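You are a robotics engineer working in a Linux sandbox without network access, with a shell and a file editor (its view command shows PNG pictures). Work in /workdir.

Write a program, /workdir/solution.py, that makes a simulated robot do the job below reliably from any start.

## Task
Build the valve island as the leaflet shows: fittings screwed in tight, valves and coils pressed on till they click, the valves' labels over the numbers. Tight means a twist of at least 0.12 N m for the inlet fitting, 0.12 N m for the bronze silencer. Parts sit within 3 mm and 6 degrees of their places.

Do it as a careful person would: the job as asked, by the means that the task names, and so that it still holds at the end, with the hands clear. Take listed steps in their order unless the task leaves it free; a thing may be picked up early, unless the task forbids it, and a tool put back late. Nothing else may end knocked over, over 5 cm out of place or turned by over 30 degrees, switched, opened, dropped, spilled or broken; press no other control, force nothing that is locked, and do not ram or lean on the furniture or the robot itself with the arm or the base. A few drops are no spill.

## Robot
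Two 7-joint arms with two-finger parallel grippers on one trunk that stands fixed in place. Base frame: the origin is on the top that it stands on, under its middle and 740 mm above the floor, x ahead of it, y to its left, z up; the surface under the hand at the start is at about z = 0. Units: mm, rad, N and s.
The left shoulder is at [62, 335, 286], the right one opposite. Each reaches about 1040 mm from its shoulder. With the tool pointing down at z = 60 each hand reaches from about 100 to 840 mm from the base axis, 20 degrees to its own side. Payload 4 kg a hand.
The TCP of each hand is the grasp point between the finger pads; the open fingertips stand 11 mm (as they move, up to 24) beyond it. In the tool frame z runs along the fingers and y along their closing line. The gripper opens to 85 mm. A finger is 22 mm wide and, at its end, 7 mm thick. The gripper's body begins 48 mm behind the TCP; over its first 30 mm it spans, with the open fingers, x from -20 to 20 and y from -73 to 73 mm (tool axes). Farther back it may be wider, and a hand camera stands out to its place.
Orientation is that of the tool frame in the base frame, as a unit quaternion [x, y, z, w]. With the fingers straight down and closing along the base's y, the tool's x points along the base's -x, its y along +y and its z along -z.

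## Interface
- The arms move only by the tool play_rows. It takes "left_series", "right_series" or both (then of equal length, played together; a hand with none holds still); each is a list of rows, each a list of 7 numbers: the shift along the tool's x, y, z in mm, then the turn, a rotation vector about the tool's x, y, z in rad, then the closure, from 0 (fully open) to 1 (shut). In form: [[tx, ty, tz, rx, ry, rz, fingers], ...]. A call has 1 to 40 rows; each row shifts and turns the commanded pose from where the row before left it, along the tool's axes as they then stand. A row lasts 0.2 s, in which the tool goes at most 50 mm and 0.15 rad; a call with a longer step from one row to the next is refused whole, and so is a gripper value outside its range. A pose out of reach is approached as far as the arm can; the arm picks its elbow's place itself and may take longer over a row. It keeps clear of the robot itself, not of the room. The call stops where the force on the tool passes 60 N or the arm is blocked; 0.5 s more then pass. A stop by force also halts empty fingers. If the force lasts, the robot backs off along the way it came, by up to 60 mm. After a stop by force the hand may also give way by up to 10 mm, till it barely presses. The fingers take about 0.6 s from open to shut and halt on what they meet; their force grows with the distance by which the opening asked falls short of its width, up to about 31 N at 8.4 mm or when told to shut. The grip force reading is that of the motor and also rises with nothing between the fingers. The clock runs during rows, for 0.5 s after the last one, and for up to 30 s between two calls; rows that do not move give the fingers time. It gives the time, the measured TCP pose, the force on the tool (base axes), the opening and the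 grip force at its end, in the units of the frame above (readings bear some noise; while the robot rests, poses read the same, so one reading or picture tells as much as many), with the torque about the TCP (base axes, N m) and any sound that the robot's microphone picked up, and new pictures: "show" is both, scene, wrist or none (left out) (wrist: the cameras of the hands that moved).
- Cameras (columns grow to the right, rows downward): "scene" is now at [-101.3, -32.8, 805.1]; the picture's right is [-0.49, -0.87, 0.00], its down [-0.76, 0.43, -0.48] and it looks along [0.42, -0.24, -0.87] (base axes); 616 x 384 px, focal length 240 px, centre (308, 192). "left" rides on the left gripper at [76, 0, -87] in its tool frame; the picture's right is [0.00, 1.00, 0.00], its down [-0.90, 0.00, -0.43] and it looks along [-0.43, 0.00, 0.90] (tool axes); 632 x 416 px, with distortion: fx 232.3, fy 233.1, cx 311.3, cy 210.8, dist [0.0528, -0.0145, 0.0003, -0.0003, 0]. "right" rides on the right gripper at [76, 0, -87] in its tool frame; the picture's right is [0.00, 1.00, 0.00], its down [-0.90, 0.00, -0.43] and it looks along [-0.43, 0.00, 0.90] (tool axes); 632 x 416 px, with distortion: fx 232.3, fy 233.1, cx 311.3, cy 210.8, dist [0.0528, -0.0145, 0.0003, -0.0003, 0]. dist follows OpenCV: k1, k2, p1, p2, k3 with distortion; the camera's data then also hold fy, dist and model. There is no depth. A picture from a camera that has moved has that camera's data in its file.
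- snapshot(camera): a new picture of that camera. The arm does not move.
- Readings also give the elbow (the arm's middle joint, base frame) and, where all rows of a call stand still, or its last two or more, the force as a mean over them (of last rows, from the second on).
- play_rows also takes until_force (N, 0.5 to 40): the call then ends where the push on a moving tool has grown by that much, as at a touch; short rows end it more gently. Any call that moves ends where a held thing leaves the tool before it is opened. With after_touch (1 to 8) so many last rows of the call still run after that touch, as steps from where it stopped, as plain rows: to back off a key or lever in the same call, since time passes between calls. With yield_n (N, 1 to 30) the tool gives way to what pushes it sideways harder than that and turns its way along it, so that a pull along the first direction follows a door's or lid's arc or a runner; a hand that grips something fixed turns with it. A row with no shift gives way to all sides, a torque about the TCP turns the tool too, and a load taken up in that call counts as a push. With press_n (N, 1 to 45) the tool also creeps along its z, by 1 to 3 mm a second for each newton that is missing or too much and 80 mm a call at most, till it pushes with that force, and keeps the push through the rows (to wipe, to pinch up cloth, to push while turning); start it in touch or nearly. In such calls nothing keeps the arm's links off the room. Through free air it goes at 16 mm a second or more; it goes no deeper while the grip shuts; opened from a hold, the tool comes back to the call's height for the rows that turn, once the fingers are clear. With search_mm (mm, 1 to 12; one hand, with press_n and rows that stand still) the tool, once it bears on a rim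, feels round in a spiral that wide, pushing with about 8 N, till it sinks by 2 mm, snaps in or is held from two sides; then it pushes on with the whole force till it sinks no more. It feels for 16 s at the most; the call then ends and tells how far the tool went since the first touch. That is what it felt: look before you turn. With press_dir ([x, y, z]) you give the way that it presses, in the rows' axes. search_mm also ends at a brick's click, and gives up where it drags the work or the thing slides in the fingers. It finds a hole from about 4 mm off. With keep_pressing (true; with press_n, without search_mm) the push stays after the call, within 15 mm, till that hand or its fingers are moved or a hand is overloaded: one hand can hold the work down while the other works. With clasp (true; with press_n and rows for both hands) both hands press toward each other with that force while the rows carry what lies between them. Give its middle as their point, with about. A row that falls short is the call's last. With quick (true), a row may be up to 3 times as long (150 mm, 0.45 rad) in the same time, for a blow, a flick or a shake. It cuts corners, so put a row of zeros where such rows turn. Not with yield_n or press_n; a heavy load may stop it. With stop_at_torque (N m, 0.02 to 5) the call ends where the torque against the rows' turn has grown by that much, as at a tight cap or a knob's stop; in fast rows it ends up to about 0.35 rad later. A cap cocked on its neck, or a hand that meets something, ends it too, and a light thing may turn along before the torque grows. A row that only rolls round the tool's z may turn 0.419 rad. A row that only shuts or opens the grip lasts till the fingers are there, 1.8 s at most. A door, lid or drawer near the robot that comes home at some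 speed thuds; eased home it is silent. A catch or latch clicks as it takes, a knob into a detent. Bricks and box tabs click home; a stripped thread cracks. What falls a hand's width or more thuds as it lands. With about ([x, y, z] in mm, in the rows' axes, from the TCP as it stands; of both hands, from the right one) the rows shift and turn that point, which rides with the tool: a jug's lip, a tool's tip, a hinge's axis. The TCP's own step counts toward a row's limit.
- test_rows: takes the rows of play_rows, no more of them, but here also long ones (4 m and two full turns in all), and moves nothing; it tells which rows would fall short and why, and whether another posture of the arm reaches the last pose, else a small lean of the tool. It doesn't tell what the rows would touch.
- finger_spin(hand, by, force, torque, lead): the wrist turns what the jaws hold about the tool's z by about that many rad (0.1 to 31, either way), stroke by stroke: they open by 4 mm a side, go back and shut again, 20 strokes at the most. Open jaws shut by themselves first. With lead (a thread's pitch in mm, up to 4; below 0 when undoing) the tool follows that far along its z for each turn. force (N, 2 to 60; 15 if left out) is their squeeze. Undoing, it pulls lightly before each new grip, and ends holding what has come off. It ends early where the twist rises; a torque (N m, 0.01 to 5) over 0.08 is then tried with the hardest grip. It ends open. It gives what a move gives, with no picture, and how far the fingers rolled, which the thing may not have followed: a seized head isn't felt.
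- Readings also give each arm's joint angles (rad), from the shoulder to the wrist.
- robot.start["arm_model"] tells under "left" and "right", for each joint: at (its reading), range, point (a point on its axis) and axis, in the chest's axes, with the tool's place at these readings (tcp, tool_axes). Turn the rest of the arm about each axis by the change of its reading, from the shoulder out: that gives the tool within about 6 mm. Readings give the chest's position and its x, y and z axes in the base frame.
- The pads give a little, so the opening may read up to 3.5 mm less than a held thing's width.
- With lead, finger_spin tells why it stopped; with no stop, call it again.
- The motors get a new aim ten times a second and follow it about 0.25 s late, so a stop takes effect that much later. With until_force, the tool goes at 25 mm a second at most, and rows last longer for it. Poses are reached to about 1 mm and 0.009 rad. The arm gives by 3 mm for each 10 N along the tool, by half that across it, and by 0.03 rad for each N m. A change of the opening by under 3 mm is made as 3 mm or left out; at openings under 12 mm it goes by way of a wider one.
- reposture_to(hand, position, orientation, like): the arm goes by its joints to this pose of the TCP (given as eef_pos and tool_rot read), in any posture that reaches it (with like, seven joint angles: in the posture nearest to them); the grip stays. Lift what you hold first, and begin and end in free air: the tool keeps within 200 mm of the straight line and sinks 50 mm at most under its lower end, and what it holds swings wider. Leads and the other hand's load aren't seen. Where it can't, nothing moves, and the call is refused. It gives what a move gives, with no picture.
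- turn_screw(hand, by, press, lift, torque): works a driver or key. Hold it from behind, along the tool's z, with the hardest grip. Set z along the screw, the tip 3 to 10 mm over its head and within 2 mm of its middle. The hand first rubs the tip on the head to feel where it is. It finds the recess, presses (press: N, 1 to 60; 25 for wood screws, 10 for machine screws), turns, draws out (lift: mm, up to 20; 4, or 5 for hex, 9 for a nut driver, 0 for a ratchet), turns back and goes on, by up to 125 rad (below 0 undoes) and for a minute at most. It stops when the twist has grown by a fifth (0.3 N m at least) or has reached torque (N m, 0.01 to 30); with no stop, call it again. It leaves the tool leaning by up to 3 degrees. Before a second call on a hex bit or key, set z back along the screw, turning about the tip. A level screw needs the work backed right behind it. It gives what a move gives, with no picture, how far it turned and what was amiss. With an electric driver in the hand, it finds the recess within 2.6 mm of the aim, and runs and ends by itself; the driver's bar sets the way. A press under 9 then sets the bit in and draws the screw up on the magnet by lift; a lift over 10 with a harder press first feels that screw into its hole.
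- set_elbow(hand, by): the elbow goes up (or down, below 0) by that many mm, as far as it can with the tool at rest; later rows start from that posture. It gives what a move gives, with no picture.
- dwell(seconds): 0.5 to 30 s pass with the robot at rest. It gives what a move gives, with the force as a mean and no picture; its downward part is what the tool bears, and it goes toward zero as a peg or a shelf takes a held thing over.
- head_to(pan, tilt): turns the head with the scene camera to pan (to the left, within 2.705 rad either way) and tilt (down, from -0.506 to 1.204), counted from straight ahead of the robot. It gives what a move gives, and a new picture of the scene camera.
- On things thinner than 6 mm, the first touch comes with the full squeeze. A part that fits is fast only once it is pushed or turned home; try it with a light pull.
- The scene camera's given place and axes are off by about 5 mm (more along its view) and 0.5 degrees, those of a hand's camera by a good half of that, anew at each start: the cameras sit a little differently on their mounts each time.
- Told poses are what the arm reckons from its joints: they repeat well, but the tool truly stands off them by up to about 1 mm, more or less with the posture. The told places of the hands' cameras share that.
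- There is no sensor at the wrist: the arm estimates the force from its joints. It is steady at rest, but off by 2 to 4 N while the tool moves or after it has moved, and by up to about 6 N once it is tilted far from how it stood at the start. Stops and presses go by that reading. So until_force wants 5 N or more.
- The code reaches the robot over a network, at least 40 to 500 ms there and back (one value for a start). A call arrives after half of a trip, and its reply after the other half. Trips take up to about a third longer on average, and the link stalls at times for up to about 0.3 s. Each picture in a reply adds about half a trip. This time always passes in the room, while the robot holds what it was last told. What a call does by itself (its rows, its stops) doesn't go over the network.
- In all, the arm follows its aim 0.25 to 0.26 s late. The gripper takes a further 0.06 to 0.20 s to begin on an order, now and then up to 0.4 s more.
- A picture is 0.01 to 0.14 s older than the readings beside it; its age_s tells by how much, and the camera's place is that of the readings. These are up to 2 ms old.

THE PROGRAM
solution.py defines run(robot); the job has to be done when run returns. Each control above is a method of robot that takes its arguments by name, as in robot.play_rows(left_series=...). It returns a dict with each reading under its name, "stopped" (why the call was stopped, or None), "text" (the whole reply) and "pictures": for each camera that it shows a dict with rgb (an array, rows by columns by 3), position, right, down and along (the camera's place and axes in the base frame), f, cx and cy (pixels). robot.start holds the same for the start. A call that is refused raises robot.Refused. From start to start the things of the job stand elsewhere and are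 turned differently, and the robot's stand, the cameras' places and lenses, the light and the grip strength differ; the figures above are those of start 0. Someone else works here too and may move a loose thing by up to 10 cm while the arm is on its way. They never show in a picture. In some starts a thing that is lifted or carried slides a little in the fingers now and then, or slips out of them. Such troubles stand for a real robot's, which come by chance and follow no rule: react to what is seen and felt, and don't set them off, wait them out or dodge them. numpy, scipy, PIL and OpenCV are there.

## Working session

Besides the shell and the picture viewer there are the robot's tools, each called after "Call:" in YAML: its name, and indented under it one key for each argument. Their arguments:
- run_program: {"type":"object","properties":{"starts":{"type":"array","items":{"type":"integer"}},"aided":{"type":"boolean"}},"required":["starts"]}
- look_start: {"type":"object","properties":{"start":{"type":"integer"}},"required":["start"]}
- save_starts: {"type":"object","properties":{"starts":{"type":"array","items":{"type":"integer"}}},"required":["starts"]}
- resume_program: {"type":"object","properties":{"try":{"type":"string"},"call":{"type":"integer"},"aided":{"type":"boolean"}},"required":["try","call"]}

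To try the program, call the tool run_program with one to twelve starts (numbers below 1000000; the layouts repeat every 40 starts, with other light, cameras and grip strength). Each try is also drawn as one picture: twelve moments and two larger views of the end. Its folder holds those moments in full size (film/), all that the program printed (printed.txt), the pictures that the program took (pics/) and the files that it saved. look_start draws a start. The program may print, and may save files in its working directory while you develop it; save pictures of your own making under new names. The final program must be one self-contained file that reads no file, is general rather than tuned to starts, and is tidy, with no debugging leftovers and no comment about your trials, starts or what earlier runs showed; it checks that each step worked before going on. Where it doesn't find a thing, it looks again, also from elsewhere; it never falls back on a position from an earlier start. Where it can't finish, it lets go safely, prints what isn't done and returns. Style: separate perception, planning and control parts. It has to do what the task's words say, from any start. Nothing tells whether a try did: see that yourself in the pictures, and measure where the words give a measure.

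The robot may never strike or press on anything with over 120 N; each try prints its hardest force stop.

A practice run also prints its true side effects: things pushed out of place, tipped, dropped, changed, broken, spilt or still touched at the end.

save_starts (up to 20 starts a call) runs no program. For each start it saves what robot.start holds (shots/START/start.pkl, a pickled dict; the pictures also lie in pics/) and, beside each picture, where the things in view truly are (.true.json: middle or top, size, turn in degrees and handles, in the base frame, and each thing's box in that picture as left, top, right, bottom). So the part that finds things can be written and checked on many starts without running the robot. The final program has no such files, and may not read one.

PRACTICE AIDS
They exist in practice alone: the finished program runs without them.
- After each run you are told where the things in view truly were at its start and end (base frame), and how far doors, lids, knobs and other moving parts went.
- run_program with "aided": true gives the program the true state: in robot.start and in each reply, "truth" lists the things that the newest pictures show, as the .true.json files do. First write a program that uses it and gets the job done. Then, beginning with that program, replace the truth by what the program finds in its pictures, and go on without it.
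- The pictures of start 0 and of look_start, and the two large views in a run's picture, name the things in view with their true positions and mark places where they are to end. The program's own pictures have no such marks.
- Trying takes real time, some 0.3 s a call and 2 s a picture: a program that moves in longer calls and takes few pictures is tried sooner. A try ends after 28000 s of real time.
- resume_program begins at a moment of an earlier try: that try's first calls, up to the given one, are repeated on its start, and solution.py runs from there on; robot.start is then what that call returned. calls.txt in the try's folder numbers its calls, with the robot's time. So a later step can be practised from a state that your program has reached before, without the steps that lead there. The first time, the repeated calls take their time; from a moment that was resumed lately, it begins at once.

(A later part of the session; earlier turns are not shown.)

```bash
cd /workdir && grep -h 'search_mm' runs/021*/log.txt | sed 's/.*hand): //; s/; the commanded.*{/ {/; s/[0-9.-]\+/N/g' | sort | uniq -c; grep -B8 'did not click' runs/021_start63/log.txt runs/021_start57/log.txt -h | grep 'play' | cut -c1-420 | sed 's/stopped in row . (\(right\|left\) hand)://; s/the commanded pose is now the measured one//; s/the force on the tool changed.*//' | grep 'press_n\|until'
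```

```text
      1   N N play l [ N N   N] w N F [N, N, N] {'press_n': N, 'search_mm': N} {'the left tool went since the first touch': [N, N, N]}
      1   N N play l [N   N  N] w N F [N, N, N] {'press_n': N, 'search_mm': N} {'the left tool went since the first touch': [N, N, N]}
      3   N N play l [N  N   N] w N F [N, N, N] {'press_n': N, 'search_mm': N} {'the left tool went since the first touch': [N, N, N]}
      2   N N play l [N  N  N] w N F [N, N, N] {'press_n': N, 'search_mm': N} {'the left tool went since the first touch': [N, N, N]}
      1   N N play l [N  N N] w N F [N, N, N] {'press_n': N, 'search_mm': N} {'the left tool went since the first touch': [N, N, N]}
      1   N N play l [N N   N] w N F [N, N, N] {'press_n': N, 'search_mm': N} {'the left tool went since the first touch': [N, N, N]}
     11   N N play l [N N  N] w N F [N, N, N] {'press_n': N, 'search_mm': N} {'the left tool went since the first touch': [N, N, N]}
      1   N N play l [N N N ] w N F [N, N, N] {'press_n': N, 'search_mm': N} {'the left tool went since the first touch': [N, N, N]}
      2   N N play l [N N N] w N F [N, N, N] {'press_n': N, 'search_mm': N} {'the left tool went since the first touch': [N, N, N]}
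      2   N N play r [ N N   N] w N F [N, N, N] {'press_n': N, 'search_mm': N} {'the right tool went since the first touch': [N, N, N]}
      1   N N play r [N   N  N] w N F [N, N, N] {'press_n': N, 'search_mm': N} {'the right tool went since the first touch': [N, N, N]}
      7   N N play r [N  N  N] w N F [N, N, N] {'press_n': N, 'search_mm': N} {'the right tool went since the first touch': [N, N, N]}
      2   N N play r [N  N N] w N F [N, N, N] {'press_n': N, 'search_mm': N} {'the right tool went since the first touch': [N, N, N]}
      2   N N play r [N N   N] w N F [N, N, N] {'press_n': N, 'search_mm': N} {'the right tool went since the first touch': [N, N, N]}
      2   N N play r [N N  N ] w N F [N, N, N] {'press_n': N, 'search_mm': N} {'the right tool went since the first touch': [N, N, N]}
     12   N N play r [N N  N] w N F [N, N, N] {'press_n': N, 'search_mm': N} {'the right tool went since the first touch': [N, N, N]}
      4   N N play r [N N N] w N F [N, N, N] {'press_n': N, 'search_mm': N} {'the right tool went since the first touch': [N, N, N]}
     15 it sank and bears again, or is held from two sides {'the left tool went since the first touch': [N, N, N], 'heard': 'snap'}
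      8 it sank and bears again, or is held from two sides {'the left tool went since the first touch': [N, N, N]}
     20 it sank and bears again, or is held from two sides {'the right tool went since the first touch': [N, N, N], 'heard': 'snap'}
      6 it sank and bears again, or is held from two sides {'the right tool went since the first touch': [N, N, N]}
      1 the force on the tool passed its limit at N N (the readings are from after the stop) {'the left tool went since the first touch': [N, N, N], 'heard': 'snap'}
  234 780 play r [265.3 115.4  76.1] w 19.9 F [0.2, 1.5, 1.7] {'until_force': 7}  
  235 781 play r [265.3 115.2  76.3] w 19.9 F [-0.3, 1.2, 0.3] {'until_force': 7}  
  236 798 play r [265.  115.2  74.1] w 19.9 F [-3.8, -2.2, 8.1] {'press_n': 32, 'search_mm': 4} {'the right tool went since the first touch': [0.0, 0.2, -1.9]}
  237 815 play r [265.4 114.8  74.1] w 19.9 F [-13.5, 6.8, 7.7] {'press_n': 43, 'search_mm': 4} {'the right tool went since the first touch': [0.4, -0.4, 0.0]}
  348 1029 play r [263.9  39.9  75.8] w 19.9 F [-2.6, 0.6, 0.9] {'until_force': 7}  
  349 1030 play r [263.8  40.   75.7] w 19.9 F [-1.4, 0.8, 1.3] {'until_force': 7}  
  350 1047 play r [264.2  39.4  74.6] w 19.9 F [-2.6, 3.3, 3.7] {'press_n': 32, 'search_mm': 4} {'the right tool went since the first touch': [0.3, -0.9, -0.3]}
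  351 1064 play r [263.3  39.6  74.9] w 19.9 F [3.8, 0.1, 7.2] {'press_n': 43, 'search_mm': 4} {'the right tool went since the first touch': [-1.0, 0.5, 0.0]}
  357 1073 play r [263.6  40.   75.7] w 19.9 F [-2.7, 1.3, 1.2] {'until_force': 7}  
  358 1074 play r [264.4  39.5  74.8] w 19.9 F [-2.8, 3.2, 0.7] {'until_force': 7}  
  359 1082 play r [263.5  40.9  73.4] w 19.9 F [-1.6, 1.2, 0.3] {'press_n': 32, 'search_mm': 4}  it sank and bears again, or is held from two sides;  {'the right tool went since the first touch': [-0.5, 1.6, -1.3]}
  360 1099 play r [263.6  40.2  72.8] w 19.9 F [1.2, 2.5, 2.4] {'press_n': 43, 'search_mm': 4} {'the right tool went since the first touch': [-0.1, -0.8, -0.7]}
  229 834 play l [270.5 165.7  73.9] w 20.1 F [1.3, -0.1, 2.8] {'until_force': 7}  
  230 836 play l [270.5 165.8  74. ] w 20.1 F [0.9, 0.6, 1.5] {'until_force': 7}  
  231 853 play l [270.7 166.4  73.7] w 20.1 F [-3.2, 2.1, 6.6] {'press_n': 32, 'search_mm': 4} {'the left tool went since the first touch': [0.3, 0.8, -0.3]}
  232 870 play l [269.7 165.2  73.6] w 20.1 F [3.0, -1.2, 5.7] {'press_n': 43, 'search_mm': 4} {'the left tool went since the first touch': [-0.8, -1.4, 0.0]}
  238 878 play l [270.1 165.6  74.2] w 20.1 F [1.4, 1.7, 2.1] {'until_force': 7}  
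  239 879 play l [270.1 165.7  74. ] w 20.1 F [2.0, 1.9, 3.0] {'until_force': 7}  
  240 897 play l [270.4 165.9  73.5] w 20.1 F [-1.7, 1.6, 5.9] {'press_n': 32, 'search_mm': 4} {'the left tool went since the first touch': [0.1, 0.3, -0.6]}
  241 914 play l [270.  165.9  73.9] w 20.1 F [7.1, 1.7, 5.9] {'press_n': 43, 'search_mm': 4} {'the left tool went since the first touch': [-0.4, -0.1, 0.4]}
  263 954 play l [263.7 166.2  76.5] w 20.1 F [0.3, 0.6, 2.8] {'until_force': 7}  
  264 956 play l [263.7 166.   75.4] w 20.1 F [0.7, -0.8, 1.7] {'until_force': 7}  
  265 973 play l [263.6 166.1  75.2] w 20.1 F [0.1, 4.9, 8.6] {'press_n': 32, 'search_mm': 4} {'the left tool went since the first touch': [-0.2, 0.1, -0.2]}
  266 990 play l [263.  167.   75.9] w 20.1 F [3.6, -2.0, 12.9] {'press_n': 43, 'search_mm': 4} {'the left tool went since the first touch': [-0.6, 0.8, 0.6]}
```

```bash
cd /workdir && export OMP_NUM_THREADS=1 && grep -B1 'in hand' runs/021*/log.txt | paste - - - | sed 's/runs.021_start//g; s/\/log.txt//g' | awk '{print}' | grep -v '\[ *-\?0\.[0-9]* *-\?0\.[0-9]* *-\?[01]\.[0-9]* *\] \[0. 0. 0.\]' | sed 's/view . \[.*\] cpu//; s/\s\+/ /g' | cut -c1-130; grep -h 'in hand' runs/021*/log.txt | wc -l
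```

```text
57- 116 35 57: in hand [-0.3 0. 4.7] [ 0. 11.8 0. ] paint 0.87 edge 0.40 share 1.00 --
58- 51 25 58: in hand [-0.6 0. 1.6] [0. 5.6 0. ] paint 0.71 edge 0.48 share 0.84 --
58- 364 113 58: in hand [-0.5 0. -2.1] [0. 0. 0.] paint 0.84 edge 0.38 share 0.45 --
58- 688 181 58: in hand [-0.6 -0. -2.2] [0. 0. 0.] paint 0.80 edge 0.51 share 0.44 --
59- 386 94 59: in hand [-0.5 0. -2. ] [0. 0. 0.] paint 0.64 edge 0.24 share 0.42 --
60- 177 51 60: in hand [-0.9 0. -4.3] [ -0. -12.3 0. ] paint 0.80 edge 0.23 share 0.76 --
60- 179 53 60: in hand [ 1.5 -0. 4. ] [-0. 8.2 -0. ] paint 0.76 edge 0.29 share 0.86 --
60- 763 143 60: in hand [-0.8 0. 0.3] [0. 5.4 0. ] paint 0.81 edge 0.83 share 1.00 --
61- 270 80 61: in hand [1.3 0. 4.9] [0. 0. 0.] paint 0.86 edge 0.30 share 0.79 --
62- 217 63 62: in hand [0.2 0. 0.2] [ 0. -8.5 0. ] paint 0.77 edge 0.34 share 0.88 --
62- 403 105 62: in hand [1.9 0. 4.3] [ 0. -10.3 0. ] paint 0.87 edge 0.23 share 0.83 --
62- 413 106 62: in hand [-1.9 -0. -0.9] [ 0. 10.4 -0. ] paint 0.84 edge 0.23 share 0.86 --
62- 569 133 62: in hand [0.6 0. 2.1] [0. 0. 0.] paint 0.92 edge 0.60 share 0.80 --
63- 266 66 63: in hand [-2.4 0. -1.8] [-0. 5.6 0. ] paint 0.89 edge 0.72 share 0.62 --
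64- 95 33 64: in hand [ 1.5 0. -1.1] [ 0. -16.7 0. ] paint 0.96 edge 0.37 share 1.00 --
65- 113 36 65: in hand [-0.5 0. -0.1] [0. 5.4 0. ] paint 0.90 edge 0.72 share 0.91 --
65- 315 83 65: in hand [2.1 0. 4.6] [ 0. -10.9 0. ] paint 0.90 edge 0.30 share 0.83 --
65- 519 134 65: in hand [-1.1 0. 2.6] [0. 7.3 0. ] paint 0.60 edge 0.38 share 0.51 --
280
```

```bash
cd /workdir; ls; wc -l dev/*; cat build.sh; ls runs | tail -30
```

```text
__pycache__
build.sh
dev
pics
runs
shots
solution.py
start0
tmp
    31 dev/e1.py
    39 dev/e2.py
    24 dev/e3.py
     9 dev/e4.py
    23 dev/e5.py
    30 dev/g1.py
   108 dev/p0_basics.py
   143 dev/p1_shapes.py
   242 dev/p2_things.py
   385 dev/p3_view.py
   293 dev/p4_bench.py
   452 dev/p5_plan.py
   145 dev/p6_control.py
   375 dev/p7_job.py
    44 dev/x0.py
    67 dev/x1.py
    60 dev/z_debug.py
  2470 total
#!/bin/sh
# ./build.sh [debug]
cd /workdir
cat dev/p[0-9]*.py > solution.py
[ "$1" = debug ] && cat dev/z_debug.py >> solution.py
python3 -m py_compile solution.py
017_start41
017_start44
017_start45
017_start47
017_start52
017_start53
017_start54
017_start55
017_start66
018_start42
018_start43
019_start1002
019_start1003
019_start1006
019_start2008
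019_start2009
019_start4010
019_start4011
019_start4016
020_start2008
021_start57
021_start58
021_start59
021_start60
021_start61
021_start62
021_start63
021_start64
021_start65
021_start67
```

```bash
cd /workdir; cat dev/p0*.py dev/p1*.py dev/p2*.py
```

```text
"""Builds the valve island: fittings screwed in, valves and coils pressed on.

The parts of this file, in order: geometry, shapes, perception, planning, control, the job.
Units are mm, rad and N. A pose is a 4 x 4 matrix that maps a thing's frame into the base frame.
"""
from collections import Counter, namedtuple
from contextlib import suppress
from copy import copy
from functools import cached_property, lru_cache
from itertools import islice, product

import cv2
import numpy as np
from scipy.sparse.csgraph import dijkstra
from scipy.spatial.transform import Rotation

# ======================================================================================
# Geometry
# ======================================================================================

X, Y, Z = np.eye(3)
DEG = np.pi / 180


def unit(v):
    v = np.asarray(v, float)
    return v / np.maximum(np.linalg.norm(v, axis=-1, keepdims=True), 1e-12)


def pose(axes=None, origin=(0, 0, 0)):
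    T = np.eye(4)
    if axes is not None:
        T[:3, :3] = axes
    T[:3, 3] = origin
    return T


def shift(x=0.0, y=0.0, z=0.0):
    return pose(None, (x, y, z))


def turn(axis, angle):
    return pose(cv2.Rodrigues(np.asarray(axis, float) * angle)[0])


def twist(motion):
    """The pose for a shift (first three numbers) and a rotation vector (last three)."""
    motion = np.asarray(motion, float)
    return pose(cv2.Rodrigues(motion[3:].copy())[0], motion[:3])


def inverse(T):
    return pose(T[:3, :3].T, -T[:3, :3].T @ T[:3, 3])


def carry(T, points):
    return np.asarray(points, float) @ T[:3, :3].T + T[:3, 3]


def aim(z, x, origin=(0, 0, 0)):
    """The pose with this z axis whose x axis is nearest to x."""
    z = unit(z)
    x = unit(np.asarray(x, float) - z * np.dot(x, z))
    return pose(np.column_stack([x, np.cross(z, x), z]), origin)


def heading(angle):
    return np.array([np.cos(angle), np.sin(angle), 0.0])


def bearing(v):
    return float(np.arctan2(v[1], v[0]))


def rotation_between(A, B):
    """The rotation vector, in A's axes, that turns pose A into pose B."""
    return Rotation.from_matrix(A[:3, :3].T @ B[:3, :3]).as_rotvec()


def angle_between(A, B):
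    return float(np.linalg.norm(rotation_between(A, B)))


def distance(A, B):
    return float(np.linalg.norm(A[:3, 3] - B[:3, 3]))


def blend(A, B, share):
    """The pose that share of the way from A to B."""
    T = A @ turn(rotation_between(A, B), share)
    T[:3, 3] = A[:3, 3] + share * (B[:3, 3] - A[:3, 3])
    return T


def raised(T, height):
    return shift(z=height) @ T


def ground(centre, reach, spacing, z=0.0):
    """A square grid of points on a level."""
    steps = np.arange(-reach, reach + spacing / 2, spacing)
    return np.stack(np.meshgrid(centre[0] + steps, centre[1] + steps, z, indexing="ij"), -1)[:, :, 0]


def wrap(angle):
    return (angle + np.pi) % (2 * np.pi) - np.pi


# ======================================================================================
# Shapes: what the things look like and how much room they take
# ======================================================================================

class Solid:
    """A convex piece between two level rings of corners, each in anticlockwise order."""

    def __init__(self, low, high, paint=None, smooth=False, top_paint=None, lines="all"):
        """lines tells which of its edges pictures are searched for: all, outline, top or none."""
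        self.low, self.high = np.asarray(low, float), np.asarray(high, float)
        self.paint, self.top_paint, self.smooth, self.lines = paint, top_paint, smooth, lines
        self.sides = unit(np.cross(np.roll(self.low, -1, 0) - self.low, self.high - self.low))
        self.normals = np.vstack([self.sides, -Z, Z])
        self.offsets = np.r_[(self.sides * self.low).sum(1), -self.low[0, 2], self.high[0, 2]]

    def edges(self):
        """Each edge's two ends, the normals of its two faces, and whether it is a crease."""
        for k, side in enumerate(self.sides):
            following, crease = (k + 1) % len(self.sides), self.lines != "outline"
            if self.lines != "none":
                yield self.high[k], self.high[following], side, Z, crease
            if self.lines in ("all", "outline"):
                yield self.low[k], self.low[following], side, -Z, crease
                yield self.low[k], self.high[k], side, self.sides[k - 1], crease and not self.smooth

    def skin(self, spacing):
        """Points spread evenly over the faces, each with its normal and its paint."""
        height = self.high[0, 2] - self.low[0, 2]
        lengths = np.linalg.norm(np.roll(self.low, -1, 0) - self.low, axis=1)
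        marks = np.r_[0, np.cumsum(lengths)]
        for way, share in product(marks[-1] * middles(marks[-1], spacing), middles(height, spacing)):
            k = np.searchsorted(marks, way) - 1
            ring = self.low + share * (self.high - self.low)
            step = (ring[(k + 1) % len(ring)] - ring[k]) * (way - marks[k]) / lengths[k]
            yield ring[k] + step, self.sides[k], self.paint
        top_paint = self.paint if self.top_paint is None else self.top_paint
        for ring, normal, paint in ((self.low, -Z, self.paint), (self.high, Z, top_paint)):
            start, size = ring.min(0), np.ptp(ring, axis=0)
            for a, b in product(middles(size[0], spacing), middles(size[1], spacing)):
                point = start + size * (a, b, 0)
                if (self.normals @ point - self.offsets).max() < 1e-6:
                    yield point, normal, paint


def middles(length, spacing):
    """The middles, as shares of a length, of its equal pieces of about that spacing."""
    count = max(1, int(length / spacing + 0.537))
    return (np.arange(count) + 0.5) / count


def circle(radius, z, at=(0, 0), corners=20):
    angles = np.arange(corners) * 2 * np.pi / corners
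    return np.column_stack([at[0] + radius * np.cos(angles), at[1] + radius * np.sin(angles),
                            np.full(corners, z)])


def rectangle(xs, ys, z):
    (left, right), (near, far) = sorted(xs), sorted(ys)
    return [(left, near, z), (right, near, z), (right, far, z), (left, far, z)]


def box(xs, ys, zs, paint=None, **style):
    return Solid(*(rectangle(xs, ys, z) for z in zs), paint, **style)


def centred_box(length, width, zs, paint=None, **style):
    return box((-length / 2, length / 2), (-width / 2, width / 2), zs, paint, **style)


def rod(radii, zs, paint=None, at=(0, 0), **style):
    radii = np.broadcast_to(radii, 2)
    return Solid(circle(radii[0], zs[0], at), circle(radii[1], zs[1], at), paint, True, **style)


def hexagon(flats, zs, paint):
    return Solid(*(circle(flats / np.sqrt(3), z, corners=6) for z in zs), paint)


class Shape:
    """Solids in one frame, with rings drawn on their top faces and spots of other paint."""

    def __init__(self, solids, rings=(), spots=(), spacing=2.5, grain=4.0):
        self.solids = solids
        self.normals = np.vstack([solid.normals for solid in solids])
        self.offsets = np.concatenate([solid.offsets for solid in solids])
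        self.starts = np.cumsum([0] + [len(solid.offsets) for solid in solids[:-1]])
        self.corners = np.vstack([ring for solid in solids for ring in (solid.low, solid.high)])
        self.middle = (self.corners.min(0) + self.corners.max(0)) / 2
        self.radius = np.linalg.norm(self.corners - self.middle, axis=1).max()
        edges = [edge for solid in solids for edge in solid.edges()]
        edges += [(a, b, Z, Z, True) for ring in rings for a, b in zip(ring, np.roll(ring, -1, 0))]
        marks = [(a + share * (b - a), unit(b - a), first, second, crease)
                 for a, b, first, second, crease in edges
                 for share in middles(np.linalg.norm(b - a), spacing)]
        if marks:
            self.edge, self.tangent, self.first, self.second, self.crease = map(np.array, zip(*marks))
        marks = [(*mark, k) for k, solid in enumerate(solids) if solid.paint for mark in solid.skin(grain) if mark[2]]
        if marks:
            outer = self.depth(np.array([mark[0] + 0.3 * mark[1] for mark in marks])) > 0
            marks = [mark for mark, keep in zip(marks, outer) if keep] + [(*spot, len(solids)) for spot in spots]
            self.skin, self.facing, self.paint, self.piece = map(np.array, zip(*marks))

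    def depth(self, points):
        """About how far each point is outside the shape; below zero inside it."""
        heights = points @ self.normals.T - self.offsets
        return np.maximum.reduceat(heights, self.starts, axis=-1).min(-1)

    def hides(self, points, eye, margin=-0.15):
        """Whether the shape, grown by the margin, is in the way from the eye to each point."""
        room = self.offsets + margin - self.normals @ eye
        rate = (points - eye) @ self.normals.T
        share = room / np.where(np.abs(rate) < 1e-9, 1e-9, rate)
        enter = np.maximum.reduceat(np.where(rate < -1e-9, share, 0), self.starts, axis=1)
        leave = np.minimum.reduceat(np.where(rate < -1e-9, 1, share), self.starts, axis=1)
        return (enter < np.minimum(leave, 1)).any(1)

    def edges_seen(self, eye):
        """The indices of the edge points that show from this eye."""
        sight = eye - self.edge
        first, second = (sight * self.first).sum(1) > 0, (sight * self.second).sum(1) > 0
        index = np.flatnonzero((first ^ second) | (self.crease & first))
        return index[~self.hides(self.edge[index], eye)]

    def outline_seen(self, eye, gap):
        """Points that show from this eye just outside the shape's outline."""
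        sight = unit(eye - self.edge)
        first, second = (sight * self.first).sum(1), (sight * self.second).sum(1)
        outward = unit(np.abs(second)[:, None] * self.first + np.abs(first)[:, None] * self.second)
        beyond = (self.edge + gap * outward - 60 * sight)[first * second < 0]
        return beyond[~self.hides(beyond, eye, gap / 2)]

    def skin_seen(self, eye):
        """The indices of the surface points that show from this eye, and their weights.

        A point counts by how squarely it shows, and for more on a small piece.
        """
        square = (unit(eye - self.skin) * self.facing).sum(1)
        index = np.flatnonzero(square > 0.15)
        index = index[~self.hides(self.skin[index], eye)]
        areas = np.bincount(self.piece[index], square[index])
        return index, square[index] / np.sqrt(areas[self.piece[index]] + 3)


# --- The work -------------------------------------------------------------------------
# The manifold's frame: origin on the bench under its middle, x away from the numbers,
# y towards the inlet. A part's frame: origin under its foot, z up as it is fitted; a
# valve's label is at its -x end.

DECK = 30.0
PIN_X, PIN_HEIGHT = (-20.0, 8.0), 6.5
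STATION_Y = [38.0 * (2.5 - k) for k in range(6)]
INLET_PORT, EXHAUST_PORTS = (0.0, 143.0), [(25.0, -143.0), (-25.0, -143.0)]
RACK_TOP, RACK_HOLES = 12.0, [(0.0, y) for y in (-55.0, 0.0, 55.0)]
VALVE_TOP, STEM_TOP, STEM_X = 26.0, 47.0, 26.0
COIL_HEIGHT = 22.0
THREAD = 8.0

# The leaflet: the valves from station 1 to 6, each with its number of stems.
VALVE_ROW = [("red", 2), ("white", 1), ("blue", 2), ("yellow", 1), ("green", 1), ("orange", 2)]

MANIFOLD = Shape(
    [centred_box(90, 326, (0, DECK), "pale", lines="top"), centred_box(96, 356, (0, 6), lines="none")]
    + [rod((4.0, 3.3), (DECK, DECK + PIN_HEIGHT - 0.3), None, at, lines="outline")
       for at in product(PIN_X, STATION_Y)],
    rings=[circle(6.7, DECK - 0.9, at) for at in [INLET_PORT] + EXHAUST_PORTS], spacing=4, grain=12)
RACK = Shape(
    [centred_box(36, 156, (0, RACK_TOP), "slate", lines="top"), centred_box(40, 176, (0, 3), lines="none")],
    rings=[circle(6.8, RACK_TOP, at) for at in RACK_HOLES], spacing=3, grain=8)
VALVE_BODY = Shape([centred_box(82, 20, (0, VALVE_TOP))], spacing=1000)


class Kind:
    """A sort of part. rests lists its poses on the bench, and guises those of them that look different."""

    def __init__(self, name, family, shape, rests, paints, stems=()):
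        self.name, self.family, self.shape = name, family, shape
        self.rests, self.paints, self.stems = rests, paints, stems
        self.guises = rests[:2] if len(stems) == 2 else rests


def rest_of(T):
    return "upright" if T[2, 2] > 0.7 else "inverted" if T[2, 2] < -0.7 else "lying"


def valve_kind(colour, count):
    """Either end may have the label, so they have no paint; the stems mirror the body."""
    paint, stems = "pale" if colour == "white" else colour, (STEM_X, -STEM_X)[:count]
    solids = [centred_box(82, 20, (0, 8), "pale"), centred_box(82, 20, (8, VALVE_TOP), paint)]
    solids += [centred_box(83, 17, (10, 24), lines="none")]
    solids += [rod(4.2, (VALVE_TOP, STEM_TOP - 1), f"pale {paint}", (x, 0), lines="outline") for x in stems]
    lying = [shift(z=10) @ turn(X, side * 90 * DEG) @ shift(z=-17) for side in (1, -1)]
    return Kind(colour + " valve", "valve", Shape(solids), [np.eye(4)] + lying, (paint,), stems)


def fitting_kind(name, head, droop, paints):
    solids = [rod(6, (0, THREAD), "bronze", lines="outline"), hexagon(20, (THREAD, 20), paints[0])] + head
    lying = shift(z=11.5) @ turn(Y, 90 * DEG + droop) @ shift(z=-20)
    on_head = shift(z=head[-1].high[0, 2]) @ turn(X, np.pi)
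    return Kind(name, "fitting", Shape(solids, spacing=2, grain=3.5), [np.eye(4), lying, on_head], paints)


def coil_kind():
    ring = [(point, Z, "pale") for point in circle(7.4, COIL_HEIGHT, corners=12)]
    bore = [(point, Z, "dark") for point in circle(2.5, COIL_HEIGHT, corners=5)]
    solids = [rod(10.7, (0, COIL_HEIGHT), "dark", top_paint="", lines="outline"),
              rod(11.05, (13.5, 18.5), "bronze", top_paint="", lines="none")]
    shape = Shape(solids, [circle(9.45, COIL_HEIGHT), circle(5.45, COIL_HEIGHT)], ring + bore, 2, 4.4)
    lying = shift(z=10.7) @ turn(Y, 90 * DEG) @ shift(z=-COIL_HEIGHT / 2)
    on_head = shift(z=COIL_HEIGHT) @ turn(X, np.pi)
    return Kind("coil", "coil", shape, [np.eye(4), lying, on_head], ("dark", "pale"))


VALVES = [valve_kind(colour, count) for colour, count in VALVE_ROW]
INLET = fitting_kind("inlet fitting", [rod(9.5, (20, 32), "pale"), rod(9.7, (32, 36), "blue")],
                     0.0, ("pale", "blue"))
SILENCER = fitting_kind("silencer", [rod((8.7, 7.7), (20, 43.5), "bronze")], 7 * DEG, ("bronze",))
COIL = coil_kind()

Seat = namedtuple("Seat", "name kind place")
"""Where a part belongs, in the manifold's frame."""

# The seats in the order of the leaflet's steps.
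SEATS = [
    Seat("inlet fitting", INLET, shift(*INLET_PORT, DECK - THREAD)),
    *(Seat(f"silencer {k + 1}", SILENCER, shift(*port, DECK - THREAD)) for k, port in enumerate(EXHAUST_PORTS)),
    *(Seat(f"{kind.name} at station {k + 1}", kind, shift(0, STATION_Y[k], DECK)) for k, kind in enumerate(VALVES)),
    *(Seat(f"{'rear' if x > 0 else 'front'} coil at station {k + 1}", COIL, shift(x, STATION_Y[k], DECK + VALVE_TOP))
      for k, kind in enumerate(VALVES) for x in kind.stems),
]
NEEDED = Counter(seat.kind for seat in SEATS)


# --- The robot ------------------------------------------------------------------------

HANDS = ("left", "right")
FULL_OPENING = 85
HAND_CAMERA = aim((-0.430, 0, 0.903), Y, (76.35, 0, -86.8))
PALM = [box((-20, 20), (-45, 45), (-95, -47)), rod(41, (-170, -88)),
        box((-57, -30), (-20, 20), (-118, -73))]
CAMERA_BODY = [box((67, 104), (-14, 14), (-112, -73)), box((35, 91), (-47, 47), (-162, -132))]
MAST = Shape([rod(53, (0, 48)), rod(47, (48, 66)), box((-125, 75), (-29, 29), (86, 110)),
              Solid(rectangle((-40, 15), (-17, 17), 110), rectangle((-150, -65), (-17, 17), 650))], spacing=1000)
COLUMN = Shape([rod(48, (0, 335))], spacing=1000)


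def finger_reach(width):
    """How far the fingertips stand beyond the TCP at this opening."""
    return np.sqrt(57.5 ** 2 - (width / 2 - 5.5) ** 2) - 33.0


def fingers(width, pieces):
    """Boxes for both fingers; a piece is its half width, its span outward and its span up."""
    tip = finger_reach(width)
    return [box((-half, half), side * (width / 2 + np.array(out)), (tip - up[1], tip - up[0]))
            for side in (1, -1) for half, out, up in pieces]


@lru_cache(maxsize=None)
def hand_solids(width):
    pieces = [(11, (0, 7), (0, 37.5)), (7, (7, 13), (7, 26)), (14, (4, 22), (26, 44))]
    solids, tip, gap = fingers(width, pieces) + PALM, finger_reach(width), width / 2
    for side in (1, -1):
        knuckle = side * np.array([15, 62 + gap / 7])
        solids += [box((-19, 19), (side * max(gap - 14, 3), side * (gap + 16)), (-92, tip - 40)),
                   box((-13, 13), knuckle, (-96, tip - 82)),
                   Solid(rectangle((-13, 13), knuckle, tip - 82),
                         rectangle((-13, 13), (side * (gap + 8), side * (gap + 32)), tip - 44))]
    return solids


@lru_cache(maxsize=None)
def hand_outline(width):
    """The hand as it blocks its own camera."""
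    return Shape(hand_solids(width), spacing=1000)


def pads(width):
    """The finger pads as the hand's camera sees them."""
    solids = []
    for pad in fingers(width, [(10.8, (0.1, 6.8), (4.0, 38.0))]):
        tip = pad.high * (0.7, 1, 1) + (0, 0, 3.0)
        solids += [pad, Solid(pad.high, tip, lines="outline")]
    return Shape(solids, spacing=2)


def ball_angles(turns, sign):
    """The angles about z, y and z that make up these rotations; the middle one has that sign."""
    return np.column_stack([np.arctan2(sign * turns[:, 1, 2], sign * turns[:, 0, 2]),
                            sign * np.arccos(np.clip(turns[:, 2, 2], -1, 1)),
                            np.arctan2(sign * turns[:, 2, 1], -sign * turns[:, 2, 0])])


class Arm:
    """The kinematics of one arm, for many postures at once."""

    LINKS = ((0, 1, 48), (1, 3, 52), (3, 5, 48), (5, 6, 44), (6, 7, 95))

    def __init__(self, model, chest):
        self.at = np.array(model["at"])
        self.limits = np.array(model["range"])
        self.points = carry(chest, model["point"])
        self.axes = unit(np.array(model["axis"]) @ chest[:3, :3].T)
        x, _, z = model["tool_axes"]
        self.tool = chest @ aim(z, x, model["tcp"])
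        self.foot = self.points[0] * (1, 1, 0)
        (tool,), (points,), (axes,) = self.forward(np.zeros(7))
        self.signs = np.sign(axes.sum(1))
        self.shoulder = self.foot + Z * points[1, 2]
        self.lengths = np.diff([points[1, 2], points[3, 2], points[5, 2], tool[2, 3]])
        self.mounting = tool[:3, :3]

    def forward(self, joints):
        """The tool poses, and the points and directions of the joints' axes."""
        joints = np.atleast_2d(joints)
        R, t = np.broadcast_to(np.eye(3), (len(joints), 3, 3)), np.zeros((len(joints), 3))
        points, axes = [], []
        for point, axis, angle in zip(self.points, self.axes, (joints - self.at).T[:, :, None, None]):
            points.append(R @ point + t)
            axes.append(R @ axis)
            K = np.cross(np.eye(3), axis)
            R = R @ (np.eye(3) + np.sin(angle) * K + (1 - np.cos(angle)) * (K @ K))
            t = points[-1] - R @ point
        T = np.tile(np.eye(4), (len(joints), 1, 1))
        T[:, :3, :3], T[:, :3, 3] = R, t
        return T @ self.tool, np.stack(points, 1), np.stack(axes, 1)

    def backward(self, tools, swivel, wrist):
        """The joint angles for tool poses, not numbers where those are too far or too near.

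        swivel is the elbow's angle from its highest place, wrist the sign of the wrist's bend.
        """
        upper, fore, hand = self.lengths
        span = tools[:, :3, 3] - hand * tools[:, :3, 2] - self.shoulder
        far, along = np.linalg.norm(span, axis=1, keepdims=True), unit(span)
        cosine = (upper ** 2 + far ** 2 - fore ** 2) / (2 * upper * far)
        cosine = np.where(np.abs(cosine) < 1, cosine, np.nan)
        up, swivel = unit(Z - along * along[:, 2:]), np.reshape(swivel, (-1, 1))
        out = up * np.cos(swivel) + np.cross(along, up) * np.sin(swivel)
        first = along * cosine + out * np.sqrt(1 - cosine ** 2)
        second, hinge = (span - upper * first) / fore, np.cross(out, along)
        above, below = (np.stack([np.cross(hinge, link), hinge, link], -1) for link in (first, second))
        rest = below.transpose(0, 2, 1) @ tools[:, :3, :3] @ self.mounting.T
        return self.signs * np.column_stack([
            ball_angles(above, np.where(above[:, 2, 0] < 0, 1, -1)),
            np.arccos(np.clip((first * second).sum(1), -1, 1)), ball_angles(rest, wrist)])

    def swivel(self, joints):
        """The elbow's angle from its highest place."""
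        points = self.forward(joints)[1][0]
        along, elbow = unit(points[5] - points[1]), points[3] - points[1]
        up = unit(Z - along * along[2])
        return np.arctan2(elbow @ np.cross(along, up), elbow @ up)

    def allows(self, joints, slack):
        return ((joints > self.limits[:, 0] + slack) & (joints < self.limits[:, 1] - slack)).all(-1)

    def hanging(self, towards, reach, height, roll):
        """The posture with the tool pointing down at that bearing, reach and height from the foot."""
        tool = aim(-Z, Y, self.foot + reach * heading(towards) + height * Z)
        return np.r_[self.backward(tool[None], 0, 1)[0, :6], roll]

    def parked(self, joints):
        """The posture in which the arm waits, out at its own side."""
        return self.hanging(np.sign(self.foot[1]) * 125 * DEG, 330, 360, np.clip(joints[6], -2.5, 2.5))

    @cached_property
    def vias(self):
        """High postures by way of which the arm may get from one posture to another."""
        return [self.hanging(towards * DEG, reach, height, 0) for towards in range(-140, 141, 35)
                for reach, height in ((200, 360), (360, 360), (330, 180), (520, 360))]

    def outline(self, joints, margin):
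        """The links, and last the hand, as shapes with their poses."""
        (tool,), (points,), _ = self.forward(joints)
        points = np.vstack([self.foot, points[1:], tool[:3, 3] - 60 * tool[:3, 2]])
        return [(link_shape(round(np.linalg.norm(points[b] - points[a]), -1), radius + margin),
                 aim(points[b] - points[a], (0.6, 0.7, 0.01), points[a])) for a, b, radius in self.LINKS]


@lru_cache(maxsize=None)
def link_shape(length, radius):
    ends = [circle(1.05 * radius, z, corners=10) for z in (-radius, length + radius)]
    return Shape([Solid(*ends, lines="none")])
```

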